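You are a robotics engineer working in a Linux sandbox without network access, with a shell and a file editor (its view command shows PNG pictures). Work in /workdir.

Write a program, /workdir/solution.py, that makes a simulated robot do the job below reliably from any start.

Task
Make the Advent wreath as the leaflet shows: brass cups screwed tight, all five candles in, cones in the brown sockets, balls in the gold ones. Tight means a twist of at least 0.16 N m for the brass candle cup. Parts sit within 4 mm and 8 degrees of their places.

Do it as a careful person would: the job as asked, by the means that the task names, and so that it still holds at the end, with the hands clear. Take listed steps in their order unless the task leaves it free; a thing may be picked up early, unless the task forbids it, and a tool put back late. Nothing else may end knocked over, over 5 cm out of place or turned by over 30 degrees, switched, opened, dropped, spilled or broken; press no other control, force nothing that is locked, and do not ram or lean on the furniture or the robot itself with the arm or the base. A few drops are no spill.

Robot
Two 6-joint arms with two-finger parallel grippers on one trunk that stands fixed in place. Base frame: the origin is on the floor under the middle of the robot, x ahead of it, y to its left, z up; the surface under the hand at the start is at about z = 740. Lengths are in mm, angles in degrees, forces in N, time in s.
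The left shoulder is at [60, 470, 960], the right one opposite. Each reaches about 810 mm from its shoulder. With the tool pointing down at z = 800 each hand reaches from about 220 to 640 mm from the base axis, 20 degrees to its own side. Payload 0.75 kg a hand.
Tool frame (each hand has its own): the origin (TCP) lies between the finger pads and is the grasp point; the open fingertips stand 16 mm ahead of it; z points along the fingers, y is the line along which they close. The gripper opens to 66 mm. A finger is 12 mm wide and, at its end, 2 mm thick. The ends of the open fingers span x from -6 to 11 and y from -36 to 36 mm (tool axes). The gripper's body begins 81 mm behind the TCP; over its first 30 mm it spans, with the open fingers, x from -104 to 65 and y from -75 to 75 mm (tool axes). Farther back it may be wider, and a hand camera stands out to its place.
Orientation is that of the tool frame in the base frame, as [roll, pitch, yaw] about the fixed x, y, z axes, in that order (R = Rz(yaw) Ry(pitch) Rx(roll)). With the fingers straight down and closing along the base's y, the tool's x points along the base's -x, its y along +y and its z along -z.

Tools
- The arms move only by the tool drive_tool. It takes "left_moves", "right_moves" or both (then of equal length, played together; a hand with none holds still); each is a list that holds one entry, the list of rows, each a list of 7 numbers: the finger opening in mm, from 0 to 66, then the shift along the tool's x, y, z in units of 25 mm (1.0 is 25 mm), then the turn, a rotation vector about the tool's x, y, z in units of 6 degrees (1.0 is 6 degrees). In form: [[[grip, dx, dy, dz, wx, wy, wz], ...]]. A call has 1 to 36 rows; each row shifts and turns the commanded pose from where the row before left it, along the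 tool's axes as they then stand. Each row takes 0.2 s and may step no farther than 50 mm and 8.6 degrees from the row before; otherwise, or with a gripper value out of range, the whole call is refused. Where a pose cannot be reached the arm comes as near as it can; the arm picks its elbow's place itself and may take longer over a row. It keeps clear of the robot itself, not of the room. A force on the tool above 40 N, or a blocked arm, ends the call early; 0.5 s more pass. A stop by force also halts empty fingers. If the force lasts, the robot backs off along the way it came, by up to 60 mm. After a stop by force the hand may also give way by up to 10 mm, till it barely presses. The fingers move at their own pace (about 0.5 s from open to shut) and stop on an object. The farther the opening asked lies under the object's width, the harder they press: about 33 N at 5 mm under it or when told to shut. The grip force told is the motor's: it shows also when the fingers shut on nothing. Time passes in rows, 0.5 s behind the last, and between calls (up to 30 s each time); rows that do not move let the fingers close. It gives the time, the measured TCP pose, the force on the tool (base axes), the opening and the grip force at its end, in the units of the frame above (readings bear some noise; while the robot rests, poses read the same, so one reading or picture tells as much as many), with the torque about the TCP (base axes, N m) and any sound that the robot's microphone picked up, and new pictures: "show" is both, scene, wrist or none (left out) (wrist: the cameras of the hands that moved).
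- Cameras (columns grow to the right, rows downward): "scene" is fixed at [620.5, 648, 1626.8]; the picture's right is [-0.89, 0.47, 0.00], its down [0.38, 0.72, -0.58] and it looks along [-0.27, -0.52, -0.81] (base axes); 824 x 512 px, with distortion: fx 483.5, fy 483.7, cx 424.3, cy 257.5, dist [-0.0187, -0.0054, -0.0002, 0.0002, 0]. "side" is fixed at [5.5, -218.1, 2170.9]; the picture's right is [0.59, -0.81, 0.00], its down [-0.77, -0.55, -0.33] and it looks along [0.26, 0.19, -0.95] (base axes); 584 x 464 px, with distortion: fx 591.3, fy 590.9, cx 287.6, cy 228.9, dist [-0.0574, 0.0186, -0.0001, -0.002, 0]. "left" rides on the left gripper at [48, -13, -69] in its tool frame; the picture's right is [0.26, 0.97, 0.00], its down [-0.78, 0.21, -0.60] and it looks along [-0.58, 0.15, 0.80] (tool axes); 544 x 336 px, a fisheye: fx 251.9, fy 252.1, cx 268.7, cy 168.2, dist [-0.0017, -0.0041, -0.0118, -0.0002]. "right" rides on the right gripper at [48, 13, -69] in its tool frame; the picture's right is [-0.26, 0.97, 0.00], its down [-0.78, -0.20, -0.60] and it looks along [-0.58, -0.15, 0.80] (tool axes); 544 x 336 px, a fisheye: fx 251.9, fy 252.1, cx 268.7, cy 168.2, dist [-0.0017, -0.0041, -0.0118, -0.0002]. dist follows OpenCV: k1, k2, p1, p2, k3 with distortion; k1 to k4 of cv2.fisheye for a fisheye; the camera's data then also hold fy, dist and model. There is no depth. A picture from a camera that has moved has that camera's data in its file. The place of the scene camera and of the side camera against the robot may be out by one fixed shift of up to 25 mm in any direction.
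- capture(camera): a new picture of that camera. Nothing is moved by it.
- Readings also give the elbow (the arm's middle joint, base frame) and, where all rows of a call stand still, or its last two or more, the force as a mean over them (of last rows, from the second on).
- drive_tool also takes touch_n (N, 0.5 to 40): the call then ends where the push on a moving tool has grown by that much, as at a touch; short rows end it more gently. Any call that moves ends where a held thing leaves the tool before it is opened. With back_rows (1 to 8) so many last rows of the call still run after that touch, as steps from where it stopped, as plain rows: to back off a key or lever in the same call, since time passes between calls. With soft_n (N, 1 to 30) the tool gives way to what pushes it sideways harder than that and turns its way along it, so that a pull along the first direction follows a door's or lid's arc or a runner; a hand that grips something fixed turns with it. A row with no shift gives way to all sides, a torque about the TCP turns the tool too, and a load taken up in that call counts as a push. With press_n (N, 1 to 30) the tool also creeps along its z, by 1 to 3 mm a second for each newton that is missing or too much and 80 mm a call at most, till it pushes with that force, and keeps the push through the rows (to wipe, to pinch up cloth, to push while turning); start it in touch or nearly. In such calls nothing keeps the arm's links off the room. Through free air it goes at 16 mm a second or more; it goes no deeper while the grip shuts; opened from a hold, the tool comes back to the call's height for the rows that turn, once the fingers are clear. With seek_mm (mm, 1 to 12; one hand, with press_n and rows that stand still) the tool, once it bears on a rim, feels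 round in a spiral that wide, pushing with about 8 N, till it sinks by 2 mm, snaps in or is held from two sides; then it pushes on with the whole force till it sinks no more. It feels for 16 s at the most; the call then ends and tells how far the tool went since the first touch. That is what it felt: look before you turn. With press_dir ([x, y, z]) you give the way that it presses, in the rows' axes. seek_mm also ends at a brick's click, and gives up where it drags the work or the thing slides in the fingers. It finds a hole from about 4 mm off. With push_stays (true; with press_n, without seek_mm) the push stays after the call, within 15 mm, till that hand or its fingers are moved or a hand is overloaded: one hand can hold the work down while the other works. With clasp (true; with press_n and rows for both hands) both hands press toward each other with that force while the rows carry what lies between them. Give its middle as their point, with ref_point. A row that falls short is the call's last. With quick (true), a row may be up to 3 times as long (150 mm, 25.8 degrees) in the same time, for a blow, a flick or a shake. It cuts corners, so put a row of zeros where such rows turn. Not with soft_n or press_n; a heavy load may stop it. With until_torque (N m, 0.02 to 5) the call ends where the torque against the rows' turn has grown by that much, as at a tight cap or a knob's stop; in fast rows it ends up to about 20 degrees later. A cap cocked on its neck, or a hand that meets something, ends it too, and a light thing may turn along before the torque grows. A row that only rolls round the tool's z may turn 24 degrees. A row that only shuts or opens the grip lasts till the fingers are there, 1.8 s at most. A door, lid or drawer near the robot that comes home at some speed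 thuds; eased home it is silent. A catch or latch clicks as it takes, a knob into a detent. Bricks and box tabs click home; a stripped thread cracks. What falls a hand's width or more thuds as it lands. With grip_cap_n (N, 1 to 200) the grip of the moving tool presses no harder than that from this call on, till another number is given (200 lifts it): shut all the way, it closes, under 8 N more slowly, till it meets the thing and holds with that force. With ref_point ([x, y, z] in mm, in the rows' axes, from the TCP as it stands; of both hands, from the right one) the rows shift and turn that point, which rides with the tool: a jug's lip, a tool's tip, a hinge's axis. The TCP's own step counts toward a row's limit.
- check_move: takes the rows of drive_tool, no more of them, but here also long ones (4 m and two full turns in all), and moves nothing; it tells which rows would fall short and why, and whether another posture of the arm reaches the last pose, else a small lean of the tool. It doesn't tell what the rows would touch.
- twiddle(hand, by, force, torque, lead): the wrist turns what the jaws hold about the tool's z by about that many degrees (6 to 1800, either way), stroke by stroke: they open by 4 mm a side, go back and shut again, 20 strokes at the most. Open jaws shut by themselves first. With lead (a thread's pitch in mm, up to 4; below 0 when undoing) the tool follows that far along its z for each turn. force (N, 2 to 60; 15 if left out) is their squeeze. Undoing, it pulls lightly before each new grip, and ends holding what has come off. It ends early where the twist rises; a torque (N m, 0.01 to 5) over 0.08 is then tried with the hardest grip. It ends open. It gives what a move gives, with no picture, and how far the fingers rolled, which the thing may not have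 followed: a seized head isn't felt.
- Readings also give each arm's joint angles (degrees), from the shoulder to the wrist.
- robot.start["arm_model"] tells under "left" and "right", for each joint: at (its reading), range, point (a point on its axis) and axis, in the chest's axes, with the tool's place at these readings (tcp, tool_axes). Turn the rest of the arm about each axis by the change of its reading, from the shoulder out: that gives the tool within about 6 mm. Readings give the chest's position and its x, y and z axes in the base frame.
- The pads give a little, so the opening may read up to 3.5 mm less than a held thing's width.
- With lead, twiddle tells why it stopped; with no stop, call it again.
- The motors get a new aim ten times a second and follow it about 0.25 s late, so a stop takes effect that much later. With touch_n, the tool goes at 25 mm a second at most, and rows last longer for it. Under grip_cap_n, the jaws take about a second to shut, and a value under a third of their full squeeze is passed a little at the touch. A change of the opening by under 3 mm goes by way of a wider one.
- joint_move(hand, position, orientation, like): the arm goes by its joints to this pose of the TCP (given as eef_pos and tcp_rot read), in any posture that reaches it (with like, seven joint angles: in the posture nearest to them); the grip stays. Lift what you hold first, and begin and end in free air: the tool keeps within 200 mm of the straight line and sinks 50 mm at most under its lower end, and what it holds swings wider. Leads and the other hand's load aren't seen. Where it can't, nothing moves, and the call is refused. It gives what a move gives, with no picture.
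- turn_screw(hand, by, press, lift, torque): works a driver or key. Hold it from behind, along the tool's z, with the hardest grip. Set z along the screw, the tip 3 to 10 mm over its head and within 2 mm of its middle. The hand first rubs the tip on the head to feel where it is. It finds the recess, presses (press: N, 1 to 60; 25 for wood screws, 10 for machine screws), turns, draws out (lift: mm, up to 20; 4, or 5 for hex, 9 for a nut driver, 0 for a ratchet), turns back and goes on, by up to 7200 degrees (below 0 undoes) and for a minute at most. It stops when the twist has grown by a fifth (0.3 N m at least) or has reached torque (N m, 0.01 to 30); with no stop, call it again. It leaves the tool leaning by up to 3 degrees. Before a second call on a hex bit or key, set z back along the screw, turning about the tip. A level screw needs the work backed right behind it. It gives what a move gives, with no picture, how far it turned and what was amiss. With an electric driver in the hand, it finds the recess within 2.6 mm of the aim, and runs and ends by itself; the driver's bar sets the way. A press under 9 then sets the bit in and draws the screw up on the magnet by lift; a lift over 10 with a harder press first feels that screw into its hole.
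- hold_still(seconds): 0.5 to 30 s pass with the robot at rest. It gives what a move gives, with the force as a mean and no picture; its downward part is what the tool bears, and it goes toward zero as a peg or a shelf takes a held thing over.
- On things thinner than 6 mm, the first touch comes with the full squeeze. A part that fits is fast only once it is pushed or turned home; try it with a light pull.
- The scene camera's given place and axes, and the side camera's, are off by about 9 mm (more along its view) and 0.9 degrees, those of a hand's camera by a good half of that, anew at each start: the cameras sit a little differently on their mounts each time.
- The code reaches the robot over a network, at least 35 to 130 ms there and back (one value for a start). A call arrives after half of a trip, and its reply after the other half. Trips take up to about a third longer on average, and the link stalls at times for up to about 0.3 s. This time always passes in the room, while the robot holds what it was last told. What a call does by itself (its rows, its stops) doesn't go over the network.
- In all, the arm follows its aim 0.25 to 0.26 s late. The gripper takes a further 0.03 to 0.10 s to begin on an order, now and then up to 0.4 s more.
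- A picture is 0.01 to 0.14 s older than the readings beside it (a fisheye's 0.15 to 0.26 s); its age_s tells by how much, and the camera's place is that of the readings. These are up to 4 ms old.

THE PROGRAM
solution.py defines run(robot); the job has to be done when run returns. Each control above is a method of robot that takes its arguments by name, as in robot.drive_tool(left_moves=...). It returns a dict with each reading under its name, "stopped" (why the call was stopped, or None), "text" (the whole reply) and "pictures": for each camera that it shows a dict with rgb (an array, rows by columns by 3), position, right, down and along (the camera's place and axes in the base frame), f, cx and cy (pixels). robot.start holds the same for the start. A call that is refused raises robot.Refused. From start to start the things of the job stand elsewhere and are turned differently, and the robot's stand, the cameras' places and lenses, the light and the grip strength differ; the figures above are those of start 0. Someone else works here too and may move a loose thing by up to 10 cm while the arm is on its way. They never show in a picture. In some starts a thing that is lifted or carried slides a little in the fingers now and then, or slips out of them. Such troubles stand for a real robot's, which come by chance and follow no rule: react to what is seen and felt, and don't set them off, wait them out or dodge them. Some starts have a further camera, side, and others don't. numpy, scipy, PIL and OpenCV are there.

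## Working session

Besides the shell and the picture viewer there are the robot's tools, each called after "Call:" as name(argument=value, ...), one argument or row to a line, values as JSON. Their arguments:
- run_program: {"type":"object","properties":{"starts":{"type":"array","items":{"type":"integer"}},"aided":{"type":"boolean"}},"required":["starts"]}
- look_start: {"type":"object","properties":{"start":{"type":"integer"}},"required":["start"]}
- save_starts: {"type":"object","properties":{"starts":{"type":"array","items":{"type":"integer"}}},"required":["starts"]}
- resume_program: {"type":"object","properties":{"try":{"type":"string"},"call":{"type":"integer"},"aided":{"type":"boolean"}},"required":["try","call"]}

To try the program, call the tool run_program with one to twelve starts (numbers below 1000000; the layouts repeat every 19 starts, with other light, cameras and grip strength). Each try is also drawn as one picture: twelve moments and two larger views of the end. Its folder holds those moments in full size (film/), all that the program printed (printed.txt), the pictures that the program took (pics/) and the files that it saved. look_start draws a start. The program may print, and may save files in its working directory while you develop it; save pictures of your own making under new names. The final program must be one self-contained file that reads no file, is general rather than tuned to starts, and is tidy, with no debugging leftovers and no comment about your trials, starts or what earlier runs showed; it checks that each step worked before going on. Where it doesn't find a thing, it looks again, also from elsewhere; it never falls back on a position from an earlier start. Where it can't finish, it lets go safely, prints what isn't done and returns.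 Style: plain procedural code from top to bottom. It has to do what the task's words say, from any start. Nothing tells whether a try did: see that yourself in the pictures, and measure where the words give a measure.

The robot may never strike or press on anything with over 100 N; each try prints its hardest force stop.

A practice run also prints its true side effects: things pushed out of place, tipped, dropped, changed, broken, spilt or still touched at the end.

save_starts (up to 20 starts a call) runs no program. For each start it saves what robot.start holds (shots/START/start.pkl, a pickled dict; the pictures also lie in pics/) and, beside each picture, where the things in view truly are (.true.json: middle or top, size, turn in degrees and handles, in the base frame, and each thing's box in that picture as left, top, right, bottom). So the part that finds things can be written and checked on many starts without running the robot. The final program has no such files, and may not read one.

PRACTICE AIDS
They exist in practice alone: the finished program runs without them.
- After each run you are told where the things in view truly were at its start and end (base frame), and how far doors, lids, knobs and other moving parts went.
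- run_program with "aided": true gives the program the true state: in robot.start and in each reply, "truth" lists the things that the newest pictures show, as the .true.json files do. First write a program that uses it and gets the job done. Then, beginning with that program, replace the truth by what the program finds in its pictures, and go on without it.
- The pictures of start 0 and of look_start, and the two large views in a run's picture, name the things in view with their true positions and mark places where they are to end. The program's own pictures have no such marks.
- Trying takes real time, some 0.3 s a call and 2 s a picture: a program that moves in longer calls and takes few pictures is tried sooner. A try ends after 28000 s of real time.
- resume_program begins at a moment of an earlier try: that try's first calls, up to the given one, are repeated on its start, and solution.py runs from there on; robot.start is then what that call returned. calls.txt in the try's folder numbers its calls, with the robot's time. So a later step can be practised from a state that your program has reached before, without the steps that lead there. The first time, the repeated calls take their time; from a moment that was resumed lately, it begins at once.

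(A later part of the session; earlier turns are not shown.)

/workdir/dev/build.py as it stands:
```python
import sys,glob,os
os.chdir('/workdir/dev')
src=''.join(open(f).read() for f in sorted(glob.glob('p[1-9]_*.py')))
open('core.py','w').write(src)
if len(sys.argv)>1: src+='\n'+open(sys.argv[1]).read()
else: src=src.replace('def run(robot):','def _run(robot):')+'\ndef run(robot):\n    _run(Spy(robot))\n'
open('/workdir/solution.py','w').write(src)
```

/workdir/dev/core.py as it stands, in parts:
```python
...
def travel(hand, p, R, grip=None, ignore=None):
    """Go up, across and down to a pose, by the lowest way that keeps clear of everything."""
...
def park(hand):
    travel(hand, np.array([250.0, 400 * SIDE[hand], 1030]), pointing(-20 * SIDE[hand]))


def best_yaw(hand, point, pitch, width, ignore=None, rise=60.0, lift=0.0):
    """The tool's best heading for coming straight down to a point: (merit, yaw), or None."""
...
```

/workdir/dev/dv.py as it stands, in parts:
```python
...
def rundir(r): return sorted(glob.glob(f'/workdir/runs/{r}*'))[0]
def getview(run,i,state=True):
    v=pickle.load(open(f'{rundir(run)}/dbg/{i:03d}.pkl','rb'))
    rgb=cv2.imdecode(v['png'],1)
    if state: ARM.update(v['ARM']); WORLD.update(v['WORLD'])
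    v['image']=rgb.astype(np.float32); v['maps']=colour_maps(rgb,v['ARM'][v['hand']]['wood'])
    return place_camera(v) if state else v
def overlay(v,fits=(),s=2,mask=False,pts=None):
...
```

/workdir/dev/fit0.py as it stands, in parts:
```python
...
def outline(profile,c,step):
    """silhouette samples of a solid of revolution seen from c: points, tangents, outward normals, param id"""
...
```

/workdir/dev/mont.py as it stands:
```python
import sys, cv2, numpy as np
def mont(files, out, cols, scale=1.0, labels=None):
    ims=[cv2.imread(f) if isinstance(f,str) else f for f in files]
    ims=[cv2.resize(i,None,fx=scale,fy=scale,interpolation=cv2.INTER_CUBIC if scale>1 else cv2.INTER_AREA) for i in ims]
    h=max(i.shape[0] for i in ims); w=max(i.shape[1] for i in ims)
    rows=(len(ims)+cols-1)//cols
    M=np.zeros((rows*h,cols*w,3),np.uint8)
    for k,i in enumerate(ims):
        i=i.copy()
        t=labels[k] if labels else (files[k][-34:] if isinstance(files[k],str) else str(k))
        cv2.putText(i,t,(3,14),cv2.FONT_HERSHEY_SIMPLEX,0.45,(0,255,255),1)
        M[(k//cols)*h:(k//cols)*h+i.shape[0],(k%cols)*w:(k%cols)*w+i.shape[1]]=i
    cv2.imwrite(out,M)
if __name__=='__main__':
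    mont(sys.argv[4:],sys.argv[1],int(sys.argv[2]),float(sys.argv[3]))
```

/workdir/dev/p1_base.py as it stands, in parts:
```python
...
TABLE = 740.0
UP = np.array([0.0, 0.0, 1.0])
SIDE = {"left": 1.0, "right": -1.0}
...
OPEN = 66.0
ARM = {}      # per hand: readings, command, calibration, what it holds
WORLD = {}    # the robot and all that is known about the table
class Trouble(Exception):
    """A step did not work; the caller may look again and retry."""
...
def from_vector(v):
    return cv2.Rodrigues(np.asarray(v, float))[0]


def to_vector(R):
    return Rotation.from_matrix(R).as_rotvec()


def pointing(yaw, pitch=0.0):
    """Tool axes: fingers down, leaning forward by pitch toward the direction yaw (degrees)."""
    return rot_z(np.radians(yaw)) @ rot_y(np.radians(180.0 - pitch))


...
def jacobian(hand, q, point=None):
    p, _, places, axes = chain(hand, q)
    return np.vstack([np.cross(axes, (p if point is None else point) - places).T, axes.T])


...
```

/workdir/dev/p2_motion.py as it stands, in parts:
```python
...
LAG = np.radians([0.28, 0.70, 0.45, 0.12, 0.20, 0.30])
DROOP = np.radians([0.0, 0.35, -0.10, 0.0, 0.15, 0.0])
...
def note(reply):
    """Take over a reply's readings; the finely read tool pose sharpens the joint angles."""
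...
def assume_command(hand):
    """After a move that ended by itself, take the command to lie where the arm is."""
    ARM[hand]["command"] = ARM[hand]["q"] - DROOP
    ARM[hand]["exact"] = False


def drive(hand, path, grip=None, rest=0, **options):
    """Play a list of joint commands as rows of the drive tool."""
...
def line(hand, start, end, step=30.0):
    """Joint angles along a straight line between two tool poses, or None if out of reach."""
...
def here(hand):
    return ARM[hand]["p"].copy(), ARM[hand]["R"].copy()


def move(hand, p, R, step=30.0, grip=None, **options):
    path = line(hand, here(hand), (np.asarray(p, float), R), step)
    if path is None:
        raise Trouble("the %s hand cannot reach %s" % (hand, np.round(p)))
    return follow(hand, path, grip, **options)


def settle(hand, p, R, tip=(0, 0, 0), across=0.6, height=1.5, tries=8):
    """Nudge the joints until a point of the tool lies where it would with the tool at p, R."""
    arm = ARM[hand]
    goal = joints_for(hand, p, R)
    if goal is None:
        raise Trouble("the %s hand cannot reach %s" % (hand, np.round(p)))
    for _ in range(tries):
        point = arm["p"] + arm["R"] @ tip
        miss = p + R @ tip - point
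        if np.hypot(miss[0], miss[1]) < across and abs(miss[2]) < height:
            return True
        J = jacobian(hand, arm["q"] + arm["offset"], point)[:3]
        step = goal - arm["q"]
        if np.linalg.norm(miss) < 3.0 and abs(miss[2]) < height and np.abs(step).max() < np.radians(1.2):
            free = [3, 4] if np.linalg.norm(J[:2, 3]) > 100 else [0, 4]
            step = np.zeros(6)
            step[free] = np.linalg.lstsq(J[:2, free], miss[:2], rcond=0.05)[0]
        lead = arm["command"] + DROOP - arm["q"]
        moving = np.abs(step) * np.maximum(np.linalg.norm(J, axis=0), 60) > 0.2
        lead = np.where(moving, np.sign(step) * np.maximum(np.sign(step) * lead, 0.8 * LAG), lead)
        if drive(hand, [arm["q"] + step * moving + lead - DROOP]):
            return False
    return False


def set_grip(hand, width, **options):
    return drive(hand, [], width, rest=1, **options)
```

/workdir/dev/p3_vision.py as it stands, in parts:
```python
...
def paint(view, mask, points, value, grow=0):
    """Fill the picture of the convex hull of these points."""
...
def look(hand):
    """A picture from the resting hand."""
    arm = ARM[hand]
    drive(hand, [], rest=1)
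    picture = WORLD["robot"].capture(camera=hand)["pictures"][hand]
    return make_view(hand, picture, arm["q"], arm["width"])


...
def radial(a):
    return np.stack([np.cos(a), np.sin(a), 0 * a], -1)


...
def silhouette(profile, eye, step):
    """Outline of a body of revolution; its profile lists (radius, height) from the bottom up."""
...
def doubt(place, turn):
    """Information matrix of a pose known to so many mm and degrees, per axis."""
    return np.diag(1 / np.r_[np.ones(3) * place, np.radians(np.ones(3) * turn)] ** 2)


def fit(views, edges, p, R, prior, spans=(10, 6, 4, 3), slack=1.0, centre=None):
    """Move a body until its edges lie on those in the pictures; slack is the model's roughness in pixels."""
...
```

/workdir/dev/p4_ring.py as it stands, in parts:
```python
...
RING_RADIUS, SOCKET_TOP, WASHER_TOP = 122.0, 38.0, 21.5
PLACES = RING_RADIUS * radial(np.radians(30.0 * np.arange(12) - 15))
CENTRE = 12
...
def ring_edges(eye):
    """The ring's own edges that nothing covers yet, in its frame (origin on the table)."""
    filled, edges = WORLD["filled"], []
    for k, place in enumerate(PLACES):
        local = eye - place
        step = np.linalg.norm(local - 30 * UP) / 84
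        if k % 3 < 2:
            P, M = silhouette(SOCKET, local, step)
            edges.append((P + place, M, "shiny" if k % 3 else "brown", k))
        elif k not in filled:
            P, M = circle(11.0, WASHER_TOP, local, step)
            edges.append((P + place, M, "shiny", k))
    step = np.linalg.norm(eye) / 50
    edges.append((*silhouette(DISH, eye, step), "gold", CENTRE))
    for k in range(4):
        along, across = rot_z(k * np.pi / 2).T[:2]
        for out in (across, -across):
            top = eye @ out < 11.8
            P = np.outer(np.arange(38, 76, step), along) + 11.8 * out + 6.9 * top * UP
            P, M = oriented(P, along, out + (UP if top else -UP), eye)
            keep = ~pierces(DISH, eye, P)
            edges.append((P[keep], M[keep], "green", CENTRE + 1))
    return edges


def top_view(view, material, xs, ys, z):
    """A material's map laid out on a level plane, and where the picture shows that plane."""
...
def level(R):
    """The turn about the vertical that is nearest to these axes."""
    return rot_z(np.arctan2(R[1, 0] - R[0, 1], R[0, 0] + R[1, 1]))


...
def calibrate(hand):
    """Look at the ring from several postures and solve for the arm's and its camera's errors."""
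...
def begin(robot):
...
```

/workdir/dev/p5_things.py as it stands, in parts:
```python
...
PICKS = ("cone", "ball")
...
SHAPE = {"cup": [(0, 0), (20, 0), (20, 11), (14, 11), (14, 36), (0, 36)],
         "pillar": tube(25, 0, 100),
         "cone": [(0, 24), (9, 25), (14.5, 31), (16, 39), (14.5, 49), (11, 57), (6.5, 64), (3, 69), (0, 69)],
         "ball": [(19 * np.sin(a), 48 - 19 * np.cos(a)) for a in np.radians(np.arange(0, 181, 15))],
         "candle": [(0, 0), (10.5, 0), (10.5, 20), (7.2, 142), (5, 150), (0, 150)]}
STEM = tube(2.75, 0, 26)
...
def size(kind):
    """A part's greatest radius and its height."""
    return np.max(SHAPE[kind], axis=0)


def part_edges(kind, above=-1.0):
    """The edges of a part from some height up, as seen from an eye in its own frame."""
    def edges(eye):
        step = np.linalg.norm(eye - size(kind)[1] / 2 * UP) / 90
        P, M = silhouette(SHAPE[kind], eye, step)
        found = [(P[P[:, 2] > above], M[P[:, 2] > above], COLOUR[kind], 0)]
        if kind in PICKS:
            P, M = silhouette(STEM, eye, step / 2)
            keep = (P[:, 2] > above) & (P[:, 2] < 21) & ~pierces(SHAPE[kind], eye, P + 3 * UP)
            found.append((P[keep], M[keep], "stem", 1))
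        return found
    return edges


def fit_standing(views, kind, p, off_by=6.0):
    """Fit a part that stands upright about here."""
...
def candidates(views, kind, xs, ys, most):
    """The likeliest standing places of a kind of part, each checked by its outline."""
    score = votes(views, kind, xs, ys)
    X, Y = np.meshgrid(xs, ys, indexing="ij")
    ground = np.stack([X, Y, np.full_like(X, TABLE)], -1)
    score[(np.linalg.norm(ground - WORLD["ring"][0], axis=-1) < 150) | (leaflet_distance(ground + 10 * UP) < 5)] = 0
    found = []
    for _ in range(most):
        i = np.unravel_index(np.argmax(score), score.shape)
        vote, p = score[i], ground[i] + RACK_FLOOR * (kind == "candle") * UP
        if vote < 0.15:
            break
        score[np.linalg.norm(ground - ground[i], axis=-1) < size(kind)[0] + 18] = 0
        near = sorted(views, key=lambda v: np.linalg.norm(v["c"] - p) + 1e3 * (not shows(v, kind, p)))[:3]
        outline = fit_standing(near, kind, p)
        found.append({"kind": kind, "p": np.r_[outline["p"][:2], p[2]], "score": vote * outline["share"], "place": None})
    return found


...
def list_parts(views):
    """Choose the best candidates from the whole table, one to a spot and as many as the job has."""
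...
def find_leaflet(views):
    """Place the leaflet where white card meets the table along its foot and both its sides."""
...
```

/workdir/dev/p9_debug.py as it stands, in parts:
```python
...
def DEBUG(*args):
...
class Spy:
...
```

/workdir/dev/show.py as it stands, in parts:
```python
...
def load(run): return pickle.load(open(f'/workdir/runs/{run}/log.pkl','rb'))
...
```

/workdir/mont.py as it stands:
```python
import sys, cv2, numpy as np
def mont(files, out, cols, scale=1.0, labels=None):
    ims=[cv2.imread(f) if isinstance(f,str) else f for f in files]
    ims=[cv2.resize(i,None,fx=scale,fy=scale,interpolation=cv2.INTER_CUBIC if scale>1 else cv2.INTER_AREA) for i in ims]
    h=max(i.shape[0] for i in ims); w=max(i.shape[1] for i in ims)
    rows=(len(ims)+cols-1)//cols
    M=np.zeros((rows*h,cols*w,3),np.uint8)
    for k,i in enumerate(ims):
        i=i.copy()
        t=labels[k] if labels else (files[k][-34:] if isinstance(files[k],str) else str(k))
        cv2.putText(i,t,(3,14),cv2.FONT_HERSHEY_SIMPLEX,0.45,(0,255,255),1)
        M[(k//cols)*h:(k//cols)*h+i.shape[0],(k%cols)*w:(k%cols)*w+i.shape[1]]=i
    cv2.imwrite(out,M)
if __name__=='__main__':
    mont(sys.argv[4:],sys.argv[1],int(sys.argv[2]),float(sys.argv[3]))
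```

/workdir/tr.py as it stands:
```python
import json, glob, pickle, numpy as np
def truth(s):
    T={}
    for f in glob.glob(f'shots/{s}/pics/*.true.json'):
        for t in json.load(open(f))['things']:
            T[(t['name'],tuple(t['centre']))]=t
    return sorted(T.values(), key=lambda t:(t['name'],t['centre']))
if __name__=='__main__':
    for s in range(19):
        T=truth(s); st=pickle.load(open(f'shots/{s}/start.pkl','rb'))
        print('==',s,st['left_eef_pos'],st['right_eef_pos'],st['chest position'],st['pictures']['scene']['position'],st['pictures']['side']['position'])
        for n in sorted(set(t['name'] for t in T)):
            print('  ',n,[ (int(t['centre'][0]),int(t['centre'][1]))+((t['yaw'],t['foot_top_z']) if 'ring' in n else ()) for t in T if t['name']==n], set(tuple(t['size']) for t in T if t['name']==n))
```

```bash
cd /workdir/dev; python3 - <<'EOF'
def sub(f,a,b):
    s=open(f).read(); assert a in s,(f,a); open(f,'w').write(s.replace(a,b))
s=open('p2_motion.py').read()
i=s.index('def settle('); j=s.index('def set_grip')
s=s[:i]+'''def nudge(hand, p, R, tip, height=1.0, **options):
    """One careful move of a point of the tool to where it would lie with the tool at p, R.

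    The big joints stick and slip, so the last few mm sideways are left to the wrist.
    """
    arm = ARM[hand]
    point = arm["p"] + arm["R"] @ tip
    miss = p + R @ tip - point
    J = jacobian(hand, arm["q"] + arm["offset"], point)[:3]
    fine = np.hypot(miss[0], miss[1]) < 3.5 and np.linalg.norm(to_vector(R @ arm["R"].T)) < np.radians(2.5)
    end = (arm["p"] + miss[2] * (abs(miss[2]) > height) * UP, arm["R"]) if fine else (p, R)
    path = line(hand, here(hand), end, step=8)
    if path is None:
        raise Trouble("the %s hand cannot reach %s" % (hand, np.round(p)))
    steps = np.array(path) - arm["q"]
    if fine:
        free = [3, 4] if np.linalg.norm(J[:2, 3]) > 70 else [0, 4]
        steps[:, free] += np.linalg.lstsq(J[:2, free], miss[:2], rcond=0.05)[0]
    moving = np.abs(steps[-1]) * np.maximum(np.linalg.norm(J, axis=0), 60) > 0.2
    lead, sign = arm["command"] + DROOP - arm["q"], np.sign(steps[-1])
    lead = np.where(moving, sign * np.maximum(sign * lead, 0.8 * LAG), lead)
    return drive(hand, arm["q"] + steps * moving + lead - DROOP, **options)


def settle(hand, p, R, tip=(0, 0, 0), across=0.6, height=1.5, tries=7):
    """Nudge until that point of the tool has arrived."""
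    arm = ARM[hand]
    for _ in range(tries):
        miss = p + R @ tip - arm["p"] - arm["R"] @ tip
        DEBUG('   miss', miss)
        if np.hypot(miss[0], miss[1]) < across and abs(miss[2]) < height:
            return True
        if nudge(hand, p, R, tip, height):
            return False
    return False


'''+s[j:]
open('p2_motion.py','w').write(s)
sub('p5_things.py','''def part_edges(kind, above=-1.0):
    """The edges of a part from some height up, as seen from an eye in its own frame."""
    def edges(eye):
''','''def part_edges(kind, above=-1.0, origin=0.0):
    """The edges of a part from some height up, in a frame that lies at the height origin on its axis."""
    def edges(eye):
        eye = eye + origin * UP
''')
sub('p5_things.py','''[(P[P[:, 2] > above], M''','''[(P[P[:, 2] > above] - origin * UP, M''')
sub('p5_things.py','''((P[keep], M[keep], "stem"''','''((P[keep] - origin * UP, M[keep], "stem"''')
sub('p5_things.py','''"score": vote * outline["share"], "place": None}''','''"score": float(vote * outline["share"]), "place": None}''')
sub('p4_ring.py','''    return edges


def top_view''','''    for k, kind in filled.items():
        if kind == "cup":
            seat = PLACES[k] + WASHER_TOP * UP
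            P, M = silhouette(SHAPE[kind], eye - seat, np.linalg.norm(eye - seat) / 60)
            edges.append((P + seat, M, "gold", k))
    return edges


def top_view''')
EOF
cat > p7_skills.py <<'EOF'


# ---------------------------------------------------------------- picking up and putting in

GRIP_HEIGHT = {"cup": 30.0, "pillar": 84.0, "cone": 41.0, "ball": 48.0, "candle": 100.0}
GRIP_WIDTH = {"cup": 28.0, "pillar": 50.0, "cone": 31.0, "ball": 38.0, "candle": 17.0}


def opening(kind):
    return min(OPEN, GRIP_WIDTH[kind] + 22)


def hover_height(kind):
    """How far above its grip the fingertips are clear of a part's top."""
    return size(kind)[1] - GRIP_HEIGHT[kind] + 34


def locate(hand, thing, off_by):
    view = look(hand)
    found = fit_standing([view], thing["kind"], thing["p"], off_by)
    DEBUG(hand, 'locate', thing['kind'], view, found, thing['p'])
    if found["share"] < 0.4 or found["count"] < 15:
        return False
    thing["p"] = np.r_[found["p"][:2], thing["p"][2]]
    return True


def measure_held(hand, views, slide=2.0, swing=4.0):
    """Update how the part lies in the fingers from pictures taken while holding it."""
    held = ARM[hand]["held"]
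    kind, (p, R) = held["kind"], views[-1]["tool"]
    origin = GRIP_HEIGHT[kind]
    axes = np.kron(np.eye(2), R)
    lean = swing if kind in PICKS else 1.0
    prior = axes @ doubt([slide, 0.7, slide], [lean, swing, lean]) @ axes.T
    found = fit(views, part_edges(kind, origin=origin), p + R @ (held["p"] + origin * held["R"][:, 2]), R @ held["R"],
                prior, (14, 9, 6, 4), slack=2.5 if kind == "cone" else 1.2)
    before = held["p"]
    held["R"] = R.T @ found["R"]
    held["p"] = R.T @ (found["p"] - p) - origin * held["R"][:, 2]
    DEBUG(hand, 'held', kind, views[-1], found, before, held['p'], held['R'][:, 2], ARM[hand]['width'])
    return found


def pick_up(hand, thing, pitch):
    arm, kind = ARM[hand], thing["kind"]
    grip, rise = GRIP_HEIGHT[kind] * UP, hover_height(kind)
    choice = best_yaw(hand, thing["p"] + grip, pitch, opening(kind), thing, rise)
    DEBUG('pick', kind, thing['p'], pitch, choice)
    R = pointing(choice[1], pitch)
    travel(hand, thing["p"] + grip + rise * UP, R, opening(kind))
    locate(hand, thing, 6)
    move(hand, thing["p"] + grip + rise * UP, R)
    move(hand, thing["p"] + grip + 4 * UP, R, step=15)
    locate(hand, thing, 2.5)
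    settle(hand, thing["p"] + grip, R, across=0.8, height=2.0)
    p, R = here(hand)
    set_grip(hand, 0)
    middle = R.T @ (thing["p"] + grip - p) * [1, 0, 1]
    arm["held"] = {"kind": kind, "p": middle - R.T @ grip, "R": R.T}
    WORLD["things"] = [t for t in WORLD["things"] if t is not thing]
    move(hand, p + 45 * UP, R, step=15)
    measure_held(hand, [look(hand)])


def upright(hand, foot, yaw, pitch):
    """The tool pose that holds the part upright with its foot at this point."""
    held, R = ARM[hand]["held"], pointing(yaw, pitch)
    R = from_vector(np.cross(R @ held["R"][:, 2], UP)) @ R
    return foot - R @ held["p"], R


def spot(place, height):
    p, R = WORLD["ring"]
    return p + height * UP + (0 if place == CENTRE else R @ PLACES[place])


def see_ring(hand, view, off_by=4.0):
    """Fit the ring in this picture; returns its pose as this posture of the arm sees it."""
    held = ARM[hand]["held"]
    if held:
        view = dict(view, free=view["free"].copy())
        p, R = view["tool"]
        rim = radial(np.arange(12) * np.pi / 6)
        for shape in [SHAPE[held["kind"]]] + [STEM] * (held["kind"] in PICKS):
            points = np.concatenate([r * rim + z * UP for r, z in shape])
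            paint(view, view["free"], p + (held["p"] + points @ held["R"].T) @ R.T, 0, grow=4)
    found = fit([view], ring_edges, *WORLD["ring"], doubt([off_by, off_by, 1.5], [0.4, 0.4, off_by / 3]), (12, 8, 5, 3))
    DEBUG(hand, 'ring', view, found, np.degrees(to_vector(found['R'])))
    WORLD["ring"] = np.r_[found["p"][:2], TABLE], level(found["R"])
    return found["p"], found["R"]


def line_up(hand, place, mouth, pitch):
    """Bring the held part's foot just above a place on the ring; returns the point below it at table height."""
    arm = ARM[hand]
    held = arm["held"]
    grip = GRIP_HEIGHT[held["kind"]]
    mine = spot(place, mouth + 12 + grip)
    choice = best_yaw(hand, mine, pitch, opening(held["kind"]), rise=40)
    DEBUG('place', place, pitch, choice)
    yaw = choice[1]
    travel(hand, *upright(hand, spot(place, mouth + 30), yaw, pitch))
    for above in (12, 4):
        view = look(hand)
        measure_held(hand, [view], 1.0, 2.0)
        p, R = see_ring(hand, view)
        target = p + (0 if place == CENTRE else R @ PLACES[place]) + mouth * (R[:, 2] - UP)
        settle(hand, *upright(hand, target + (mouth + above) * UP, yaw, pitch), held["p"], across=0.5, height=2.0)
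    return target, yaw
EOF
cat > xlib.py <<'EOF'
NAMES={'brass':'cup','white':'pillar','pine':'cone','gold':'ball','red':'candle'}
def survey():
    views=[]
    def rest(h): move(h,[250,SIDE[h]*400,1030],pointing(-SIDE[h]*20),step=40)
    rest('left')
    for h in ('right','left'):
        s=SIDE[h]
        views+=calibrate(h)
        p,R=here(h); move(h,np.r_[p[:2],1000],R,step=40)
        for x,y,yaw,pitch in ((290,190,-20,-10),(450,270,0,0),(460,450,0,0),(290,460,0,-15),(270,380,-60,-15)):
            move(h,[x,s*y,1000],pointing(s*yaw,pitch),step=40)
            views.append(look(h)); DEBUG('survey',views[-1])
        rest(h)
    find_leaflet(views[:8:2]+views[13:21:2]); list_parts(views[8:13]+views[21:]); 
    T=[{'kind':NAMES[t['name'].split()[0]],'p':np.array(t['centre'][:2]+[746. if 'red' in t['name'] else 740.]),'place':None} for t in WORLD['robot'].start['truth'] if t['name'].split()[0] in NAMES]
    T+=[t for t in WORLD['things'] if t['kind']=='cup' and all(np.linalg.norm(t['p']-u['p'])>30 for u in T)]
    WORLD['things']=T; WORLD['rack']=[t['p'].copy() for t in T if t['kind']=='candle']
    DEBUG('end',views[-1])
def near_truth(p,r=45):
    return [(t['name'][:9],t['centre'],t['yaw'],t['tilt'],t['foot_top_z']) for t in WORLD['robot'].truth if np.linalg.norm((np.array(t['centre'])-p)[:2])<r or 'ring' in t['name']]
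def foot(h): return ARM[h]['p']+ARM[h]['R']@ARM[h]['held']['p']
def tw(h,**k):
    r=note(WORLD['robot'].twiddle(hand=h,**k)); assume_command(h); ARM[h]['grip']=ARM[h]['width']
    DEBUG('twiddle',k,ARM[h]['p'],np.degrees(ARM[h]['q']),ARM[h]['width'],r['stopped'],{a:b for a,b in r.items() if not a.startswith(('left','right','chest','truth','text','pictures'))})
    return r
EOF
cat xlib.py > x3.py; cat >> x3.py <<'EOF'
def run(robot):
    robot=Spy(robot); begin(robot); survey()
    h='right'
    for place in (8,11):
        cups=[t for t in WORLD['things'] if t['kind']=='cup' and t['place'] is None]
        cup=max(cups,key=lambda t:(best_yaw(h,t['p']+30*UP,0,50,t,40) or (-99,0))[0])
        pick_up(h,cup,0)
        target,yaw=line_up(h,place,31,0)
        for z in (30,26,22,18,14):
            nudge(h,*upright(h,target+z*UP,yaw,0),ARM[h]['held']['p']); DEBUG('down',z,foot(h)-target,ARM[h]['wrench'])
        v=look(h); DEBUG('on stud',v,near_truth(target))
        ARM[h]['held']=None
        for k in range(6):
            r=tw(h,by=360,lead=1.5,torque=0.2) if place==8 else tw(h,by=1800,lead=1.5,torque=0.25,force=25)
            v=look(h); DEBUG('after',v,near_truth(target))
            if place==11 and k==1: break
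        p,R=here(h); move(h,p+60*UP,R,grip=50)
        WORLD['things'].append({'kind':'cup','p':target+21.5*UP,'place':place}); WORLD['filled'][place]='cup'
        v=look(h); see_ring(h,v); DEBUG('above',v,near_truth(target))
    park(h)
EOF
python3 build.py x3.py; python3 -c "import core"
```

```text
(no output)
```

Call:
run_program(
  starts=[1,2,5],
  aided=true,
)

```text
start 1: the program crashed; ended at 107 s after 96 calls; force stops 0; side effects: none; picture: runs/006_start1/film.png
truly, at the start (base frame, mm): fir wreath ring middle [373.0, -17.0, 759.0], turned -90.0 degrees; red candle middle [514.0, -253.0, 821.0], turned -86.0 degrees; pine cone pick middle [456.0, 272.0, 775.0], turned -110.0 degrees; gold ball pick middle [258.0, 209.0, 774.0], turned -5.0 degrees; red candle middle [517.0, -309.0, 821.0], turned -86.0 degrees; pine cone pick middle [572.0, 395.0, 775.0], turned -78.0 degrees; gold ball pick middle [362.0, 184.0, 773.0], turned 106.0 degrees; red candle middle [521.0, -365.0, 821.0], turned -86.0 degrees; pine cone pick middle [587.0, 319.0, 775.0], turned -31.0 degrees; gold ball pick middle [234.0, 465.0, 774.0], turned 49.0 degrees; red candle middle [524.0, -421.0, 821.0], turned -86.0 degrees; pine cone pick middle [356.0, 427.0, 775.0], turned 16.0 degrees; gold ball pick middle [483.0, 196.0, 774.0], turned -138.0 degrees; white pillar candle middle [389.0, -481.0, 790.0], turned -91.0 degrees; brass candle cup middle [239.0, -235.0, 758.0], turned -5.0 degrees; brass candle cup middle [344.0, -350.0, 758.0], turned -170.0 degrees
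truly, at the end (base frame, mm): fir wreath ring middle [373.0, -17.0, 759.0], turned -90.0 degrees; red candle middle [514.0, -253.0, 821.0], turned -86.0 degrees; pine cone pick middle [456.0, 272.0, 775.0], turned -110.0 degrees; gold ball pick middle [258.0, 209.0, 774.0], turned -5.0 degrees; red candle middle [517.0, -309.0, 821.0], turned -86.0 degrees; pine cone pick middle [572.0, 395.0, 775.0], turned -78.0 degrees; gold ball pick middle [362.0, 184.0, 773.0], turned 106.0 degrees; red candle middle [521.0, -365.0, 821.0], turned -86.0 degrees; pine cone pick middle [587.0, 319.0, 775.0], turned -31.0 degrees; gold ball pick middle [234.0, 465.0, 774.0], turned 49.0 degrees; red candle middle [524.0, -421.0, 821.0], turned -86.0 degrees; pine cone pick middle [356.0, 427.0, 775.0], turned 16.0 degrees; gold ball pick middle [483.0, 196.0, 774.0], turned -138.0 degrees; white pillar candle middle [389.0, -481.0, 790.0], turned -91.0 degrees; brass candle cup middle [239.0, -235.0, 758.0], turned -5.0 degrees; brass candle cup middle [351.0, -302.0, 758.0], turned -164.0 degrees
Traceback (most recent call last):
  File "solution.py", line 1111, in run
    target,yaw=line_up(h,place,31,0)
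               ~~~~~~~^^^^^^^^^^^^^^
  File "solution.py", line 1022, in line_up
    travel(hand, *upright(hand, spot(place, mouth + 30), yaw, pitch))
    ~~~~~~^^^^^^^^^^^^^^^^^^^^^^^^^^^^^^^^^^^^^^^^^^^^^^^^^^^^^^^^^^^
  File "solution.py", line 898, in travel
    raise Trouble("the %s hand was stopped: %s" % (hand, stopped))
<run_path>.Trouble: the right hand was stopped: stopped in row 8 (right hand): the held thing left the tool; the commanded pose is now the measured one

start 2: the program crashed; ended at 111 s after 95 calls; force stops 2, the hardest at 58 N; side effects: none; picture: runs/006_start2/film.png
truly, at the start (base frame, mm): fir wreath ring middle [426.0, -64.0, 759.0], turned -91.0 degrees; red candle middle [503.0, -277.0, 821.0], turned -85.0 degrees; pine cone pick middle [404.0, 160.0, 775.0], turned -141.0 degrees; gold ball pick middle [427.0, 407.0, 774.0], turned -91.0 degrees; red candle middle [508.0, -333.0, 821.0], turned -85.0 degrees; pine cone pick middle [536.0, 272.0, 775.0], turned -176.0 degrees; gold ball pick middle [571.0, 153.0, 773.0], turned 131.0 degrees; red candle middle [513.0, -389.0, 821.0], turned -85.0 degrees; pine cone pick middle [593.0, 298.0, 775.0], turned 10.0 degrees; gold ball pick middle [304.0, 212.0, 773.0], turned -105.0 degrees; red candle middle [518.0, -445.0, 821.0], turned -85.0 degrees; pine cone pick middle [506.0, 349.0, 775.0], turned 179.0 degrees; gold ball pick middle [491.0, 162.0, 774.0], turned -74.0 degrees; white pillar candle middle [667.0, -452.0, 790.0], turned -30.0 degrees; brass candle cup middle [342.0, -311.0, 758.0], turned -165.0 degrees; brass candle cup middle [356.0, -524.0, 758.0], turned 45.0 degrees
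truly, at the end (base frame, mm): fir wreath ring middle [426.0, -64.0, 759.0], turned -91.0 degrees; red candle middle [503.0, -277.0, 821.0], turned -85.0 degrees; pine cone pick middle [404.0, 160.0, 775.0], turned -141.0 degrees; gold ball pick middle [427.0, 407.0, 774.0], turned -91.0 degrees; red candle middle [508.0, -333.0, 821.0], turned -85.0 degrees; pine cone pick middle [536.0, 272.0, 775.0], turned -176.0 degrees; gold ball pick middle [571.0, 153.0, 773.0], turned 131.0 degrees; red candle middle [513.0, -389.0, 821.0], turned -85.0 degrees; pine cone pick middle [593.0, 298.0, 775.0], turned 10.0 degrees; gold ball pick middle [304.0, 212.0, 773.0], turned -105.0 degrees; red candle middle [518.0, -445.0, 821.0], turned -85.0 degrees; pine cone pick middle [506.0, 349.0, 775.0], turned 179.0 degrees; gold ball pick middle [491.0, 162.0, 774.0], turned -74.0 degrees; white pillar candle middle [667.0, -452.0, 790.0], turned -30.0 degrees; brass candle cup middle [335.0, -298.0, 758.0], turned -165.0 degrees; brass candle cup middle [356.0, -524.0, 758.0], turned 45.0 degrees
Traceback (most recent call last):
  File "solution.py", line 1111, in run
    target,yaw=line_up(h,place,31,0)
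               ~~~~~~~^^^^^^^^^^^^^^
  File "solution.py", line 1021, in line_up
    yaw = choice[1]
          ~~~~~~^^^
TypeError: 'NoneType' object is not subscriptable

start 5: the program crashed; ended at 69 s after 66 calls; force stops 0; side effects: none; picture: runs/006_start5/film.png
truly, at the start (base frame, mm): fir wreath ring middle [409.0, -99.0, 759.0], turned -93.0 degrees; red candle middle [523.0, -326.0, 821.0], turned -90.0 degrees; pine cone pick middle [522.0, 344.0, 775.0], turned -93.0 degrees; gold ball pick middle [453.0, 329.0, 774.0], turned -2.0 degrees; red candle middle [524.0, -382.0, 821.0], turned -90.0 degrees; pine cone pick middle [380.0, 110.0, 775.0], turned -4.0 degrees; gold ball pick middle [317.0, 132.0, 753.0], turned 64.0 degrees; red candle middle [524.0, -438.0, 821.0], turned -90.0 degrees; pine cone pick middle [339.0, 391.0, 775.0], turned 122.0 degrees; gold ball pick middle [602.0, 152.0, 774.0], turned 135.0 degrees; red candle middle [524.0, -494.0, 821.0], turned -90.0 degrees; pine cone pick middle [328.0, 330.0, 775.0], turned 87.0 degrees; gold ball pick middle [612.0, 261.0, 774.0], turned 6.0 degrees; white pillar candle middle [289.0, -610.0, 790.0], turned 62.0 degrees; brass candle cup middle [314.0, -317.0, 758.0], turned 107.0 degrees; brass candle cup middle [398.0, -604.0, 758.0], turned -92.0 degrees
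truly, at the end (base frame, mm): fir wreath ring middle [409.0, -99.0, 759.0], turned -93.0 degrees; red candle middle [523.0, -326.0, 821.0], turned -90.0 degrees; pine cone pick middle [522.0, 344.0, 775.0], turned -93.0 degrees; gold ball pick middle [453.0, 329.0, 774.0], turned -2.0 degrees; red candle middle [524.0, -382.0, 821.0], turned -90.0 degrees; pine cone pick middle [380.0, 110.0, 775.0], turned -4.0 degrees; gold ball pick middle [317.0, 132.0, 753.0], turned 64.0 degrees; red candle middle [524.0, -438.0, 821.0], turned -90.0 degrees; pine cone pick middle [339.0, 391.0, 775.0], turned 122.0 degrees; gold ball pick middle [602.0, 152.0, 774.0], turned 135.0 degrees; red candle middle [524.0, -494.0, 821.0], turned -90.0 degrees; pine cone pick middle [328.0, 330.0, 775.0], turned 87.0 degrees; gold ball pick middle [612.0, 261.0, 774.0], turned 6.0 degrees; white pillar candle middle [289.0, -610.0, 790.0], turned 62.0 degrees; brass candle cup middle [314.0, -317.0, 758.0], turned 107.0 degrees; brass candle cup middle [398.0, -604.0, 758.0], turned -92.0 degrees
Traceback (most recent call last):
  File "solution.py", line 1105, in run
    robot=Spy(robot); begin(robot); survey()
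                                    ~~~~~~^^
  File "solution.py", line 1087, in survey
    p,R=here(h); move(h,np.r_[p[:2],1000],R,step=40)
                 ~~~~^^^^^^^^^^^^^^^^^^^^^^^^^^^^^^^
  File "solution.py", line 211, in move
    raise Trouble("the %s hand cannot reach %s" % (hand, np.round(p)))
<run_path>.Trouble: the left hand cannot reach [ 345.   -7. 1000.]
```

```bash
cd /workdir; for s in 1 2; do echo == $s; grep -v -e ' cal ' -e survey -e parts runs/006_start$s/debug.txt | cut -c1-220; tail -14 runs/006_start$s/replies.txt | cut -c1-330; done; python3 -c "
from tr import *
for s in range(19): print(s,[(t['name'],t['centre'],t['tilt']) for t in truth(s) if t['tilt']>2])"
```

```text
== 1
c83 t88  leaflet [588.08  42.98 740.  ] -8.00 61.68
c83 t88 #26 end
c83 t88  pick cup [ 344. -350.  740.] 0 (14.0, np.float64(22.90576965841719))
c86 t98 #27 right locate cup [n102 s0.95 p[ 343.6 -357.2  740.7] sp[0.2 0.2 0.5]] [ 344. -350.  740.]
c90 t100 #28 right locate cup [n138 s0.91 p[ 342.8 -357.5  741.2] sp[0.2 0.1 0.3]] [ 343.56 -357.19  740.  ]
c90 t100     miss [-1.71 -2.04 -5.32]
c91 t101     miss [ 0.07 -0.16  0.04]
c95 t105 #29 right held cup [n85 s0.97 p[ 343.7 -355.5  818.4] sp[0.9 0.3 0.8]] [-0.09  0.07 29.96] [-0.65  0.29 29.26] [ 0. -0. -1.] 27.10
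c95 t105  place 8 0 (np.float64(9.737429680533864), np.float64(58.546275999554815))
c78 t81.8 drive_tool left {'left_moves': 1} pos[292.8, 452.7, 1000.2] F[3.5, -1.0, 0.7] T[-0.05, -0.08, 0.03] g65.8/0.1  
c80 t84.5 drive_tool left {'left_moves': 10} pos[269.7, 372.8, 1000.5] F[2.9, -2.0, 1.2] T[0.03, 0.07, 0.08] g65.8/0.1  
c81 t85.3 drive_tool left {'left_moves': 1} pos[269.8, 373.0, 1000.5] F[3.5, -0.6, 0.8] T[0.0, 0.03, 0.09] g65.8/0.1  
c83 t87.6 drive_tool left {'left_moves': 8} pos[250.5, 393.0, 1032.2] F[2.9, -1.4, 1.6] T[0.06, 0.05, -0.06] g65.8/0.1  
c84 t96.9 drive_tool right {'right_moves': 13} pos[343.9, -341.4, 812.7] F[1.5, 0.9, 1.7] T[-0.01, 0.0, -0.02] g49.9/0.0  
c85 t97.7 drive_tool right {'right_moves': 1} pos[344.3, -341.2, 812.1] F[1.1, 0.0, 1.8] T[0.01, 0.02, -0.02] g49.9/0.0  
c87 t98.6 drive_tool right {'right_moves': 1} pos[344.2, -348.7, 813.5] F[3.2, 1.9, -1.8] T[0.04, -0.07, -0.07] g49.9/0.1  
c88 t99.8 drive_tool right {'right_moves': 3} pos[344.8, -349.5, 776.2] F[2.1, 1.0, 0.6] T[-0.04, 0.07, -0.01] g49.9/0.1  
c89 t100.5 drive_tool right {'right_moves': 1} pos[344.6, -349.6, 775.9] F[0.3, 2.0, 0.9] T[-0.05, 0.05, 0.0] g49.9/0.1  
c91 t101.4 drive_tool right {'right_moves': 1} pos[342.8, -351.5, 770.5] F[-0.6, 0.1, 1.4] T[-0.03, 0.05, -0.09] g49.9/0.1  
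c92 t102.4 drive_tool right {'right_moves': 1} pos[343.1, -352.2, 770.2] F[1.2, 0.5, 6.6] T[-0.17, 0.14, -0.01] g27.1/28.7  
c93 t103.8 drive_tool right {'right_moves': 4} pos[342.7, -349.0, 818.0] F[-0.2, 0.0, -3.1] T[0.03, -0.03, 0.02] g27.1/28.9  
c94 t104.6 drive_tool right {'right_moves': 1} pos[342.8, -348.9, 818.2] F[0.2, -0.7, -3.4] T[0.07, -0.02, 0.0] g27.1/29.0  
c96 t107.0 drive_tool right {'right_moves': 9} pos[332.7, -186.9, 829.4] F[3.6, 3.8, -1.2] T[0.03, 0.1, 0.01] g0.3/21.1 stopped in row 8 (right hand): the held thing left the tool; the commanded pose is now the measured one ['stopped in row 8 (right hand): the held thing left the tool; the commanded pose is now the measured one'
== 2
c83 t92  leaflet [622.51   0.73 740.  ] 0.00 54.13
c83 t92 #26 end
c83 t92  pick cup [ 342. -311.  740.] 0 (14.0, np.float64(29.415598833095558))
c86 t103 #27 right locate cup [n5 s0.05 p[ 340.6 -311.8  740. ] sp[1.2 0.5 1. ]] [ 342. -311.  740.]
c90 t106 #28 right locate cup [n3 s0.03 p[ 342.  -310.9  740. ] sp[2.5 0.6 1. ]] [ 342. -311.  740.]
c90 t106     miss [  0.14  -0.45 -21.68]
c95 t111 #29 right held cup [n12 s0.14 p[ 342.4 -312.9  814.6] sp[1.2 0.8 2. ]] [ 1.55 -0.   51.49] [ 2.98 -0.62 51.69] [-0.04  0.01 -1.  ] 0.00
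c95 t111  place 8 0 None
c77 t85.0 drive_tool left {'left_moves': 5} pos[296.4, 468.2, 996.0] F[2.7, -0.3, 0.0] T[0.01, -0.08, 0.02] g65.8/0.1  
c78 t85.8 drive_tool left {'left_moves': 1} pos[295.3, 468.3, 996.1] F[4.1, -0.6, 1.0] T[0.06, -0.11, 0.01] g65.8/0.1  
c80 t88.8 drive_tool left {'left_moves': 10} pos[279.1, 384.5, 999.2] F[2.5, -1.7, 0.6] T[-0.01, 0.04, 0.03] g65.8/0.1  
c81 t89.6 drive_tool left {'left_moves': 1} pos[279.2, 384.7, 999.2] F[2.5, -1.1, 0.9] T[0.0, 0.02, 0.05] g65.8/0.0  
c83 t92.0 drive_tool left {'left_moves': 8} pos[257.6, 406.4, 1029.2] F[2.8, -1.1, 1.8] T[0.08, 0.04, -0.03] g65.8/0.1  
c84 t101.9 drive_tool right {'right_moves': 14} pos[325.5, -306.8, 813.5] F[1.1, 0.8, 2.1] T[-0.04, 0.05, -0.02] g50.0/0.1  
c85 t102.7 drive_tool right {'right_moves': 1} pos[325.4, -307.0, 812.7] F[-0.3, 0.1, 1.3] T[-0.03, 0.06, 0.04] g50.0/0.2  
c87 t103.7 drive_tool right {'right_moves': 1} pos[326.2, -307.4, 812.3] F[-2.3, -1.7, -0.5] T[0.04, -0.04, -0.04] g50.0/0.1  
c88 t105.1 drive_tool right {'right_moves': 3} pos[326.7, -308.4, 793.0] F[-1.1, -0.6, 0.9] T[0.01, -0.09, 0.0] g49.9/0.7 stopped in row 3 (right hand): the force on the tool passed its limit at 48 N (the readings are from after the stop); the commanded pose is now the measured one ['stops so far: 1, the hardest at 48 N', 'stopp
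c89 t105.9 drive_tool right {'right_moves': 1} pos[326.3, -308.3, 793.1] F[-2.4, -1.3, -0.1] T[-0.01, -0.06, 0.01] g50.0/0.1  ['stops so far: 1, the hardest at 48 N']
c91 t107.4 drive_tool right {'right_moves': 3} pos[327.1, -308.6, 792.9] F[0.2, 0.4, 4.6] T[-0.13, -0.11, 0.01] g49.7/0.1 stopped in row 3 (right hand): the force on the tool passed its limit at 58 N (the readings are from after the stop); the commanded pose is now the measured one ['stops so far: 2, the hardest at 58 N', 'stopp
c92 t108.8 drive_tool right {'right_moves': 1} pos[327.7, -309.5, 792.9] F[1.0, -0.9, 0.5] T[-0.05, 0.04, -0.03] g0.0/18.8  ['stops so far: 2, the hardest at 58 N']
c93 t110.0 drive_tool right {'right_moves': 3} pos[327.0, -308.3, 837.1] F[0.4, -0.1, -2.9] T[0.03, -0.01, -0.02] g0.0/19.1  ['stops so far: 2, the hardest at 58 N']
c94 t110.8 drive_tool right {'right_moves': 1} pos[327.0, -308.2, 837.8] F[0.7, -0.7, -3.5] T[0.04, -0.06, 0.01] g0.0/19.0  ['stops so far: 2, the hardest at 58 N']
0 []
1 []
2 []
3 []
4 []
5 [('gold ball pick', [317.0, 132.0, 753.0], 70)]
6 []
7 []
8 []
9 []
10 []
11 []
12 []
13 []
14 []
15 []
16 []
17 []
18 []
```

```bash
cd /workdir/dev; grep -h ' cal ' ../runs/006_start[12]/debug.txt | cut -c1-200 | awk 'NR%8==0'; tail -1 ../runs/006_start1/replies.txt | cut -c200-900; python3 - <<'EOF'
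from dv import *
ims=[]
for r,i in (('006_start1',27),('006_start1',28),('006_start1',29),('006_start2',27),('006_start2',28),('006_start2',29),('006_start2',9),('006_start5',15),('006_start5',16)):
    v=getview(r,i); ims.append(overlay(v,v['fits'],1))
mont(ims,'/workdir/v/m1.png',3,1)
EOF
```

```text
c25 t27 #8 right cal [n272 s0.89 p[379.5 -25.8 740.2] sp[0.2 0.2 0.3]] [-0.    0.16 -0.15 -3.01  0.79 -1.71] [ 44.48  13.73 -69.23] [379.4  -25.54 740.  ]
c66 t70 #21 left cal [n281 s0.88 p[372.9 -13.3 740.1] sp[0.2 0.2 0.3]] [-0.    0.05  0.17  1.7   1.21 -1.68] [ 49.46 -13.44 -67.31] [373.08 -13.02 740.  ]
c25 t28 #8 right cal [n275 s0.91 p[447.7 -75.8 739.7] sp[0.2 0.2 0.3]] [ 0.    0.14  0.07 -4.31 -3.91 -1.88] [ 52.53  17.15 -77.16] [447.96 -75.99 740.  ]
c66 t73 #21 left cal [n285 s0.92 p[412.6 -71.2 739.9] sp[0.2 0.2 0.3]] [-0.   -0.22 -0.08 -2.61  2.22 -1.79] [ 52.4   -9.52 -74.74] [412.51 -71.27 740.  ]
 is now the measured one ['stopped in row 8 (right hand): the held thing left the tool; the commanded pose is now the measured one']
```

View /workdir/v/m1.png

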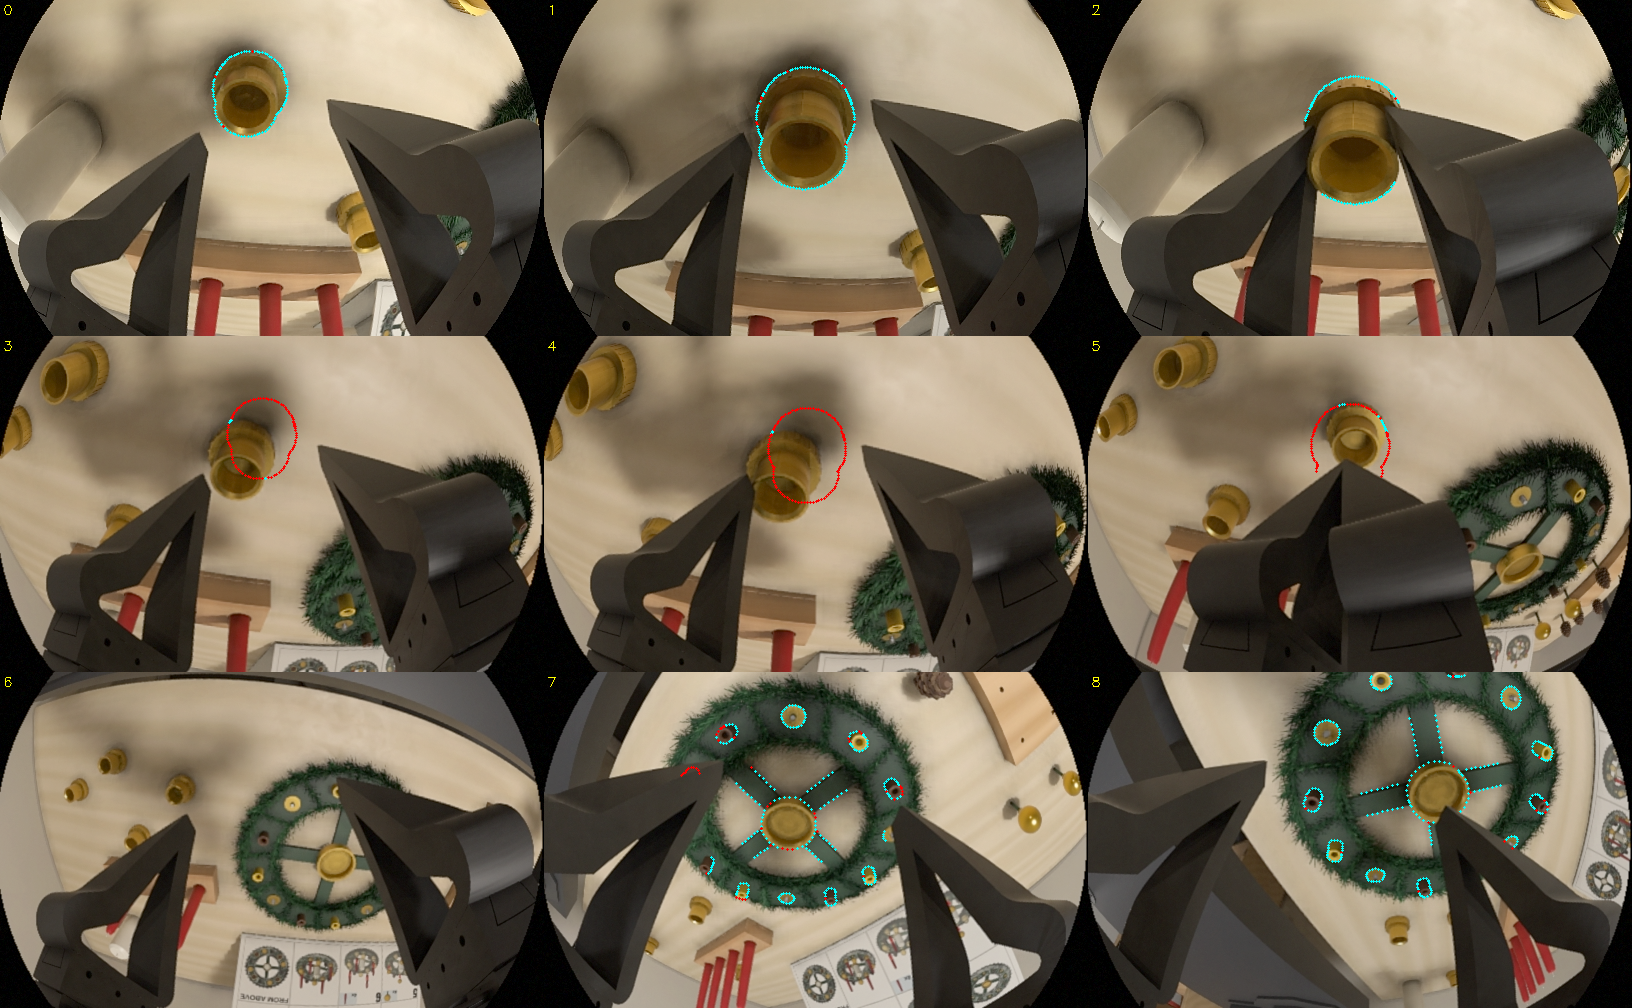

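```bash
cd /workdir/dev; cat > k1.py <<'EOF'
from dv import *
def raws(run):
    f=open(rundir(run)+'/raw.pkl','rb'); out=[]
    while True:
        try: out.append(pickle.load(f))
        except EOFError: return out
if __name__=='__main__':
  for run in ('006_start1','006_start2','006_start5'):
    R=raws(run); getview(run,1)
    for h in SIDE:
        D=[];T=[]
        for a,b in zip(R,R[1:]):
            if a[3]['stopped']: break
            if h+'_moves' not in a[2]: continue
            note(a[3]); q=ARM[h]['q']; J=jacobian(h,q); J[:3]/=1000
            D.append(b[4][h]-q); T.append(-J.T@ARM[h]['wrench'])
        D=np.array(D);T=np.array(T)
        K=[np.polyfit(D[:,j],T[:,j],1) for j in range(6)]
        print(run,h,len(D),'K',np.array(K)[:,0].round(1),'b',np.array(K)[:,1],'res',np.array([np.std(T[:,j]-np.polyval(K[j],D[:,j])) for j in range(6)]),'sdD',np.degrees(D.std(0)),'mD',np.degrees(D.mean(0)))
EOF
python3 k1.py
```

```text
006_start1 left 29 K [ 16.9  -7.1 135.9   3.1 -18.    2.8] b [ 0.   -0.32  0.18  0.    0.13  0.02] res [0.26 0.41 0.91 0.12 0.95 0.06] sdD [0.33 0.62 0.49 0.63 0.35 0.63] mD [-0.17 -0.27 -0.    0.44 -0.04 -0.35]
006_start1 right 37 K [ 13.3  14.5 114.    0.1 -36.7  -0. ] b [ 0.04 -0.08  0.17  0.01  0.15 -0.02] res [0.23 0.57 0.73 0.1  0.81 0.04] sdD [0.28 0.62 0.58 1.09 0.31 0.99] mD [-0.06 -0.11  0.04  0.33 -0.   -0.37]
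006_start2 left 29 K [ -1.9 -12.2  25.6   2.1   5.1   2.4] b [-0.02 -0.36  0.08  0.    0.09 -0.  ] res [0.3  0.49 1.54 0.11 1.23 0.04] sdD [0.28 0.73 0.75 0.47 0.57 0.41] mD [-0.17 -0.42  0.22  0.27 -0.15 -0.16]
006_start2 right 31 K [ 50.4  11.6 121.9   5.1  -2.6   6. ] b [-0.05 -0.07 -0.16  0.04  0.02 -0.02] res [0.31 0.32 0.87 0.12 0.79 0.04] sdD [0.18 0.57 0.4  0.33 0.35 0.33] mD [ 0.11 -0.19  0.1  -0.08 -0.04  0.05]
006_start5 left 16 K [ 12.2 -36.  132.7  -0.3 -74.2   6.3] b [-0.1  -0.68 -1.15  0.   -0.95 -0.01] res [0.21 0.6  1.28 0.1  1.36 0.05] sdD [0.33 0.76 0.66 0.33 0.39 0.21] mD [ 0.02 -0.23  0.24 -0.21 -0.33 -0.06]
006_start5 right 28 K [ 28.6 -17.4 133.    4.5 -34.7   3.1] b [-0.09 -0.32  0.26 -0.01  0.16 -0.02] res [0.22 0.3  0.74 0.1  0.92 0.04] sdD [0.29 0.6  0.58 0.37 0.21 0.46] mD [ 0.07 -0.26 -0.05 -0.    0.04  0.  ]
```

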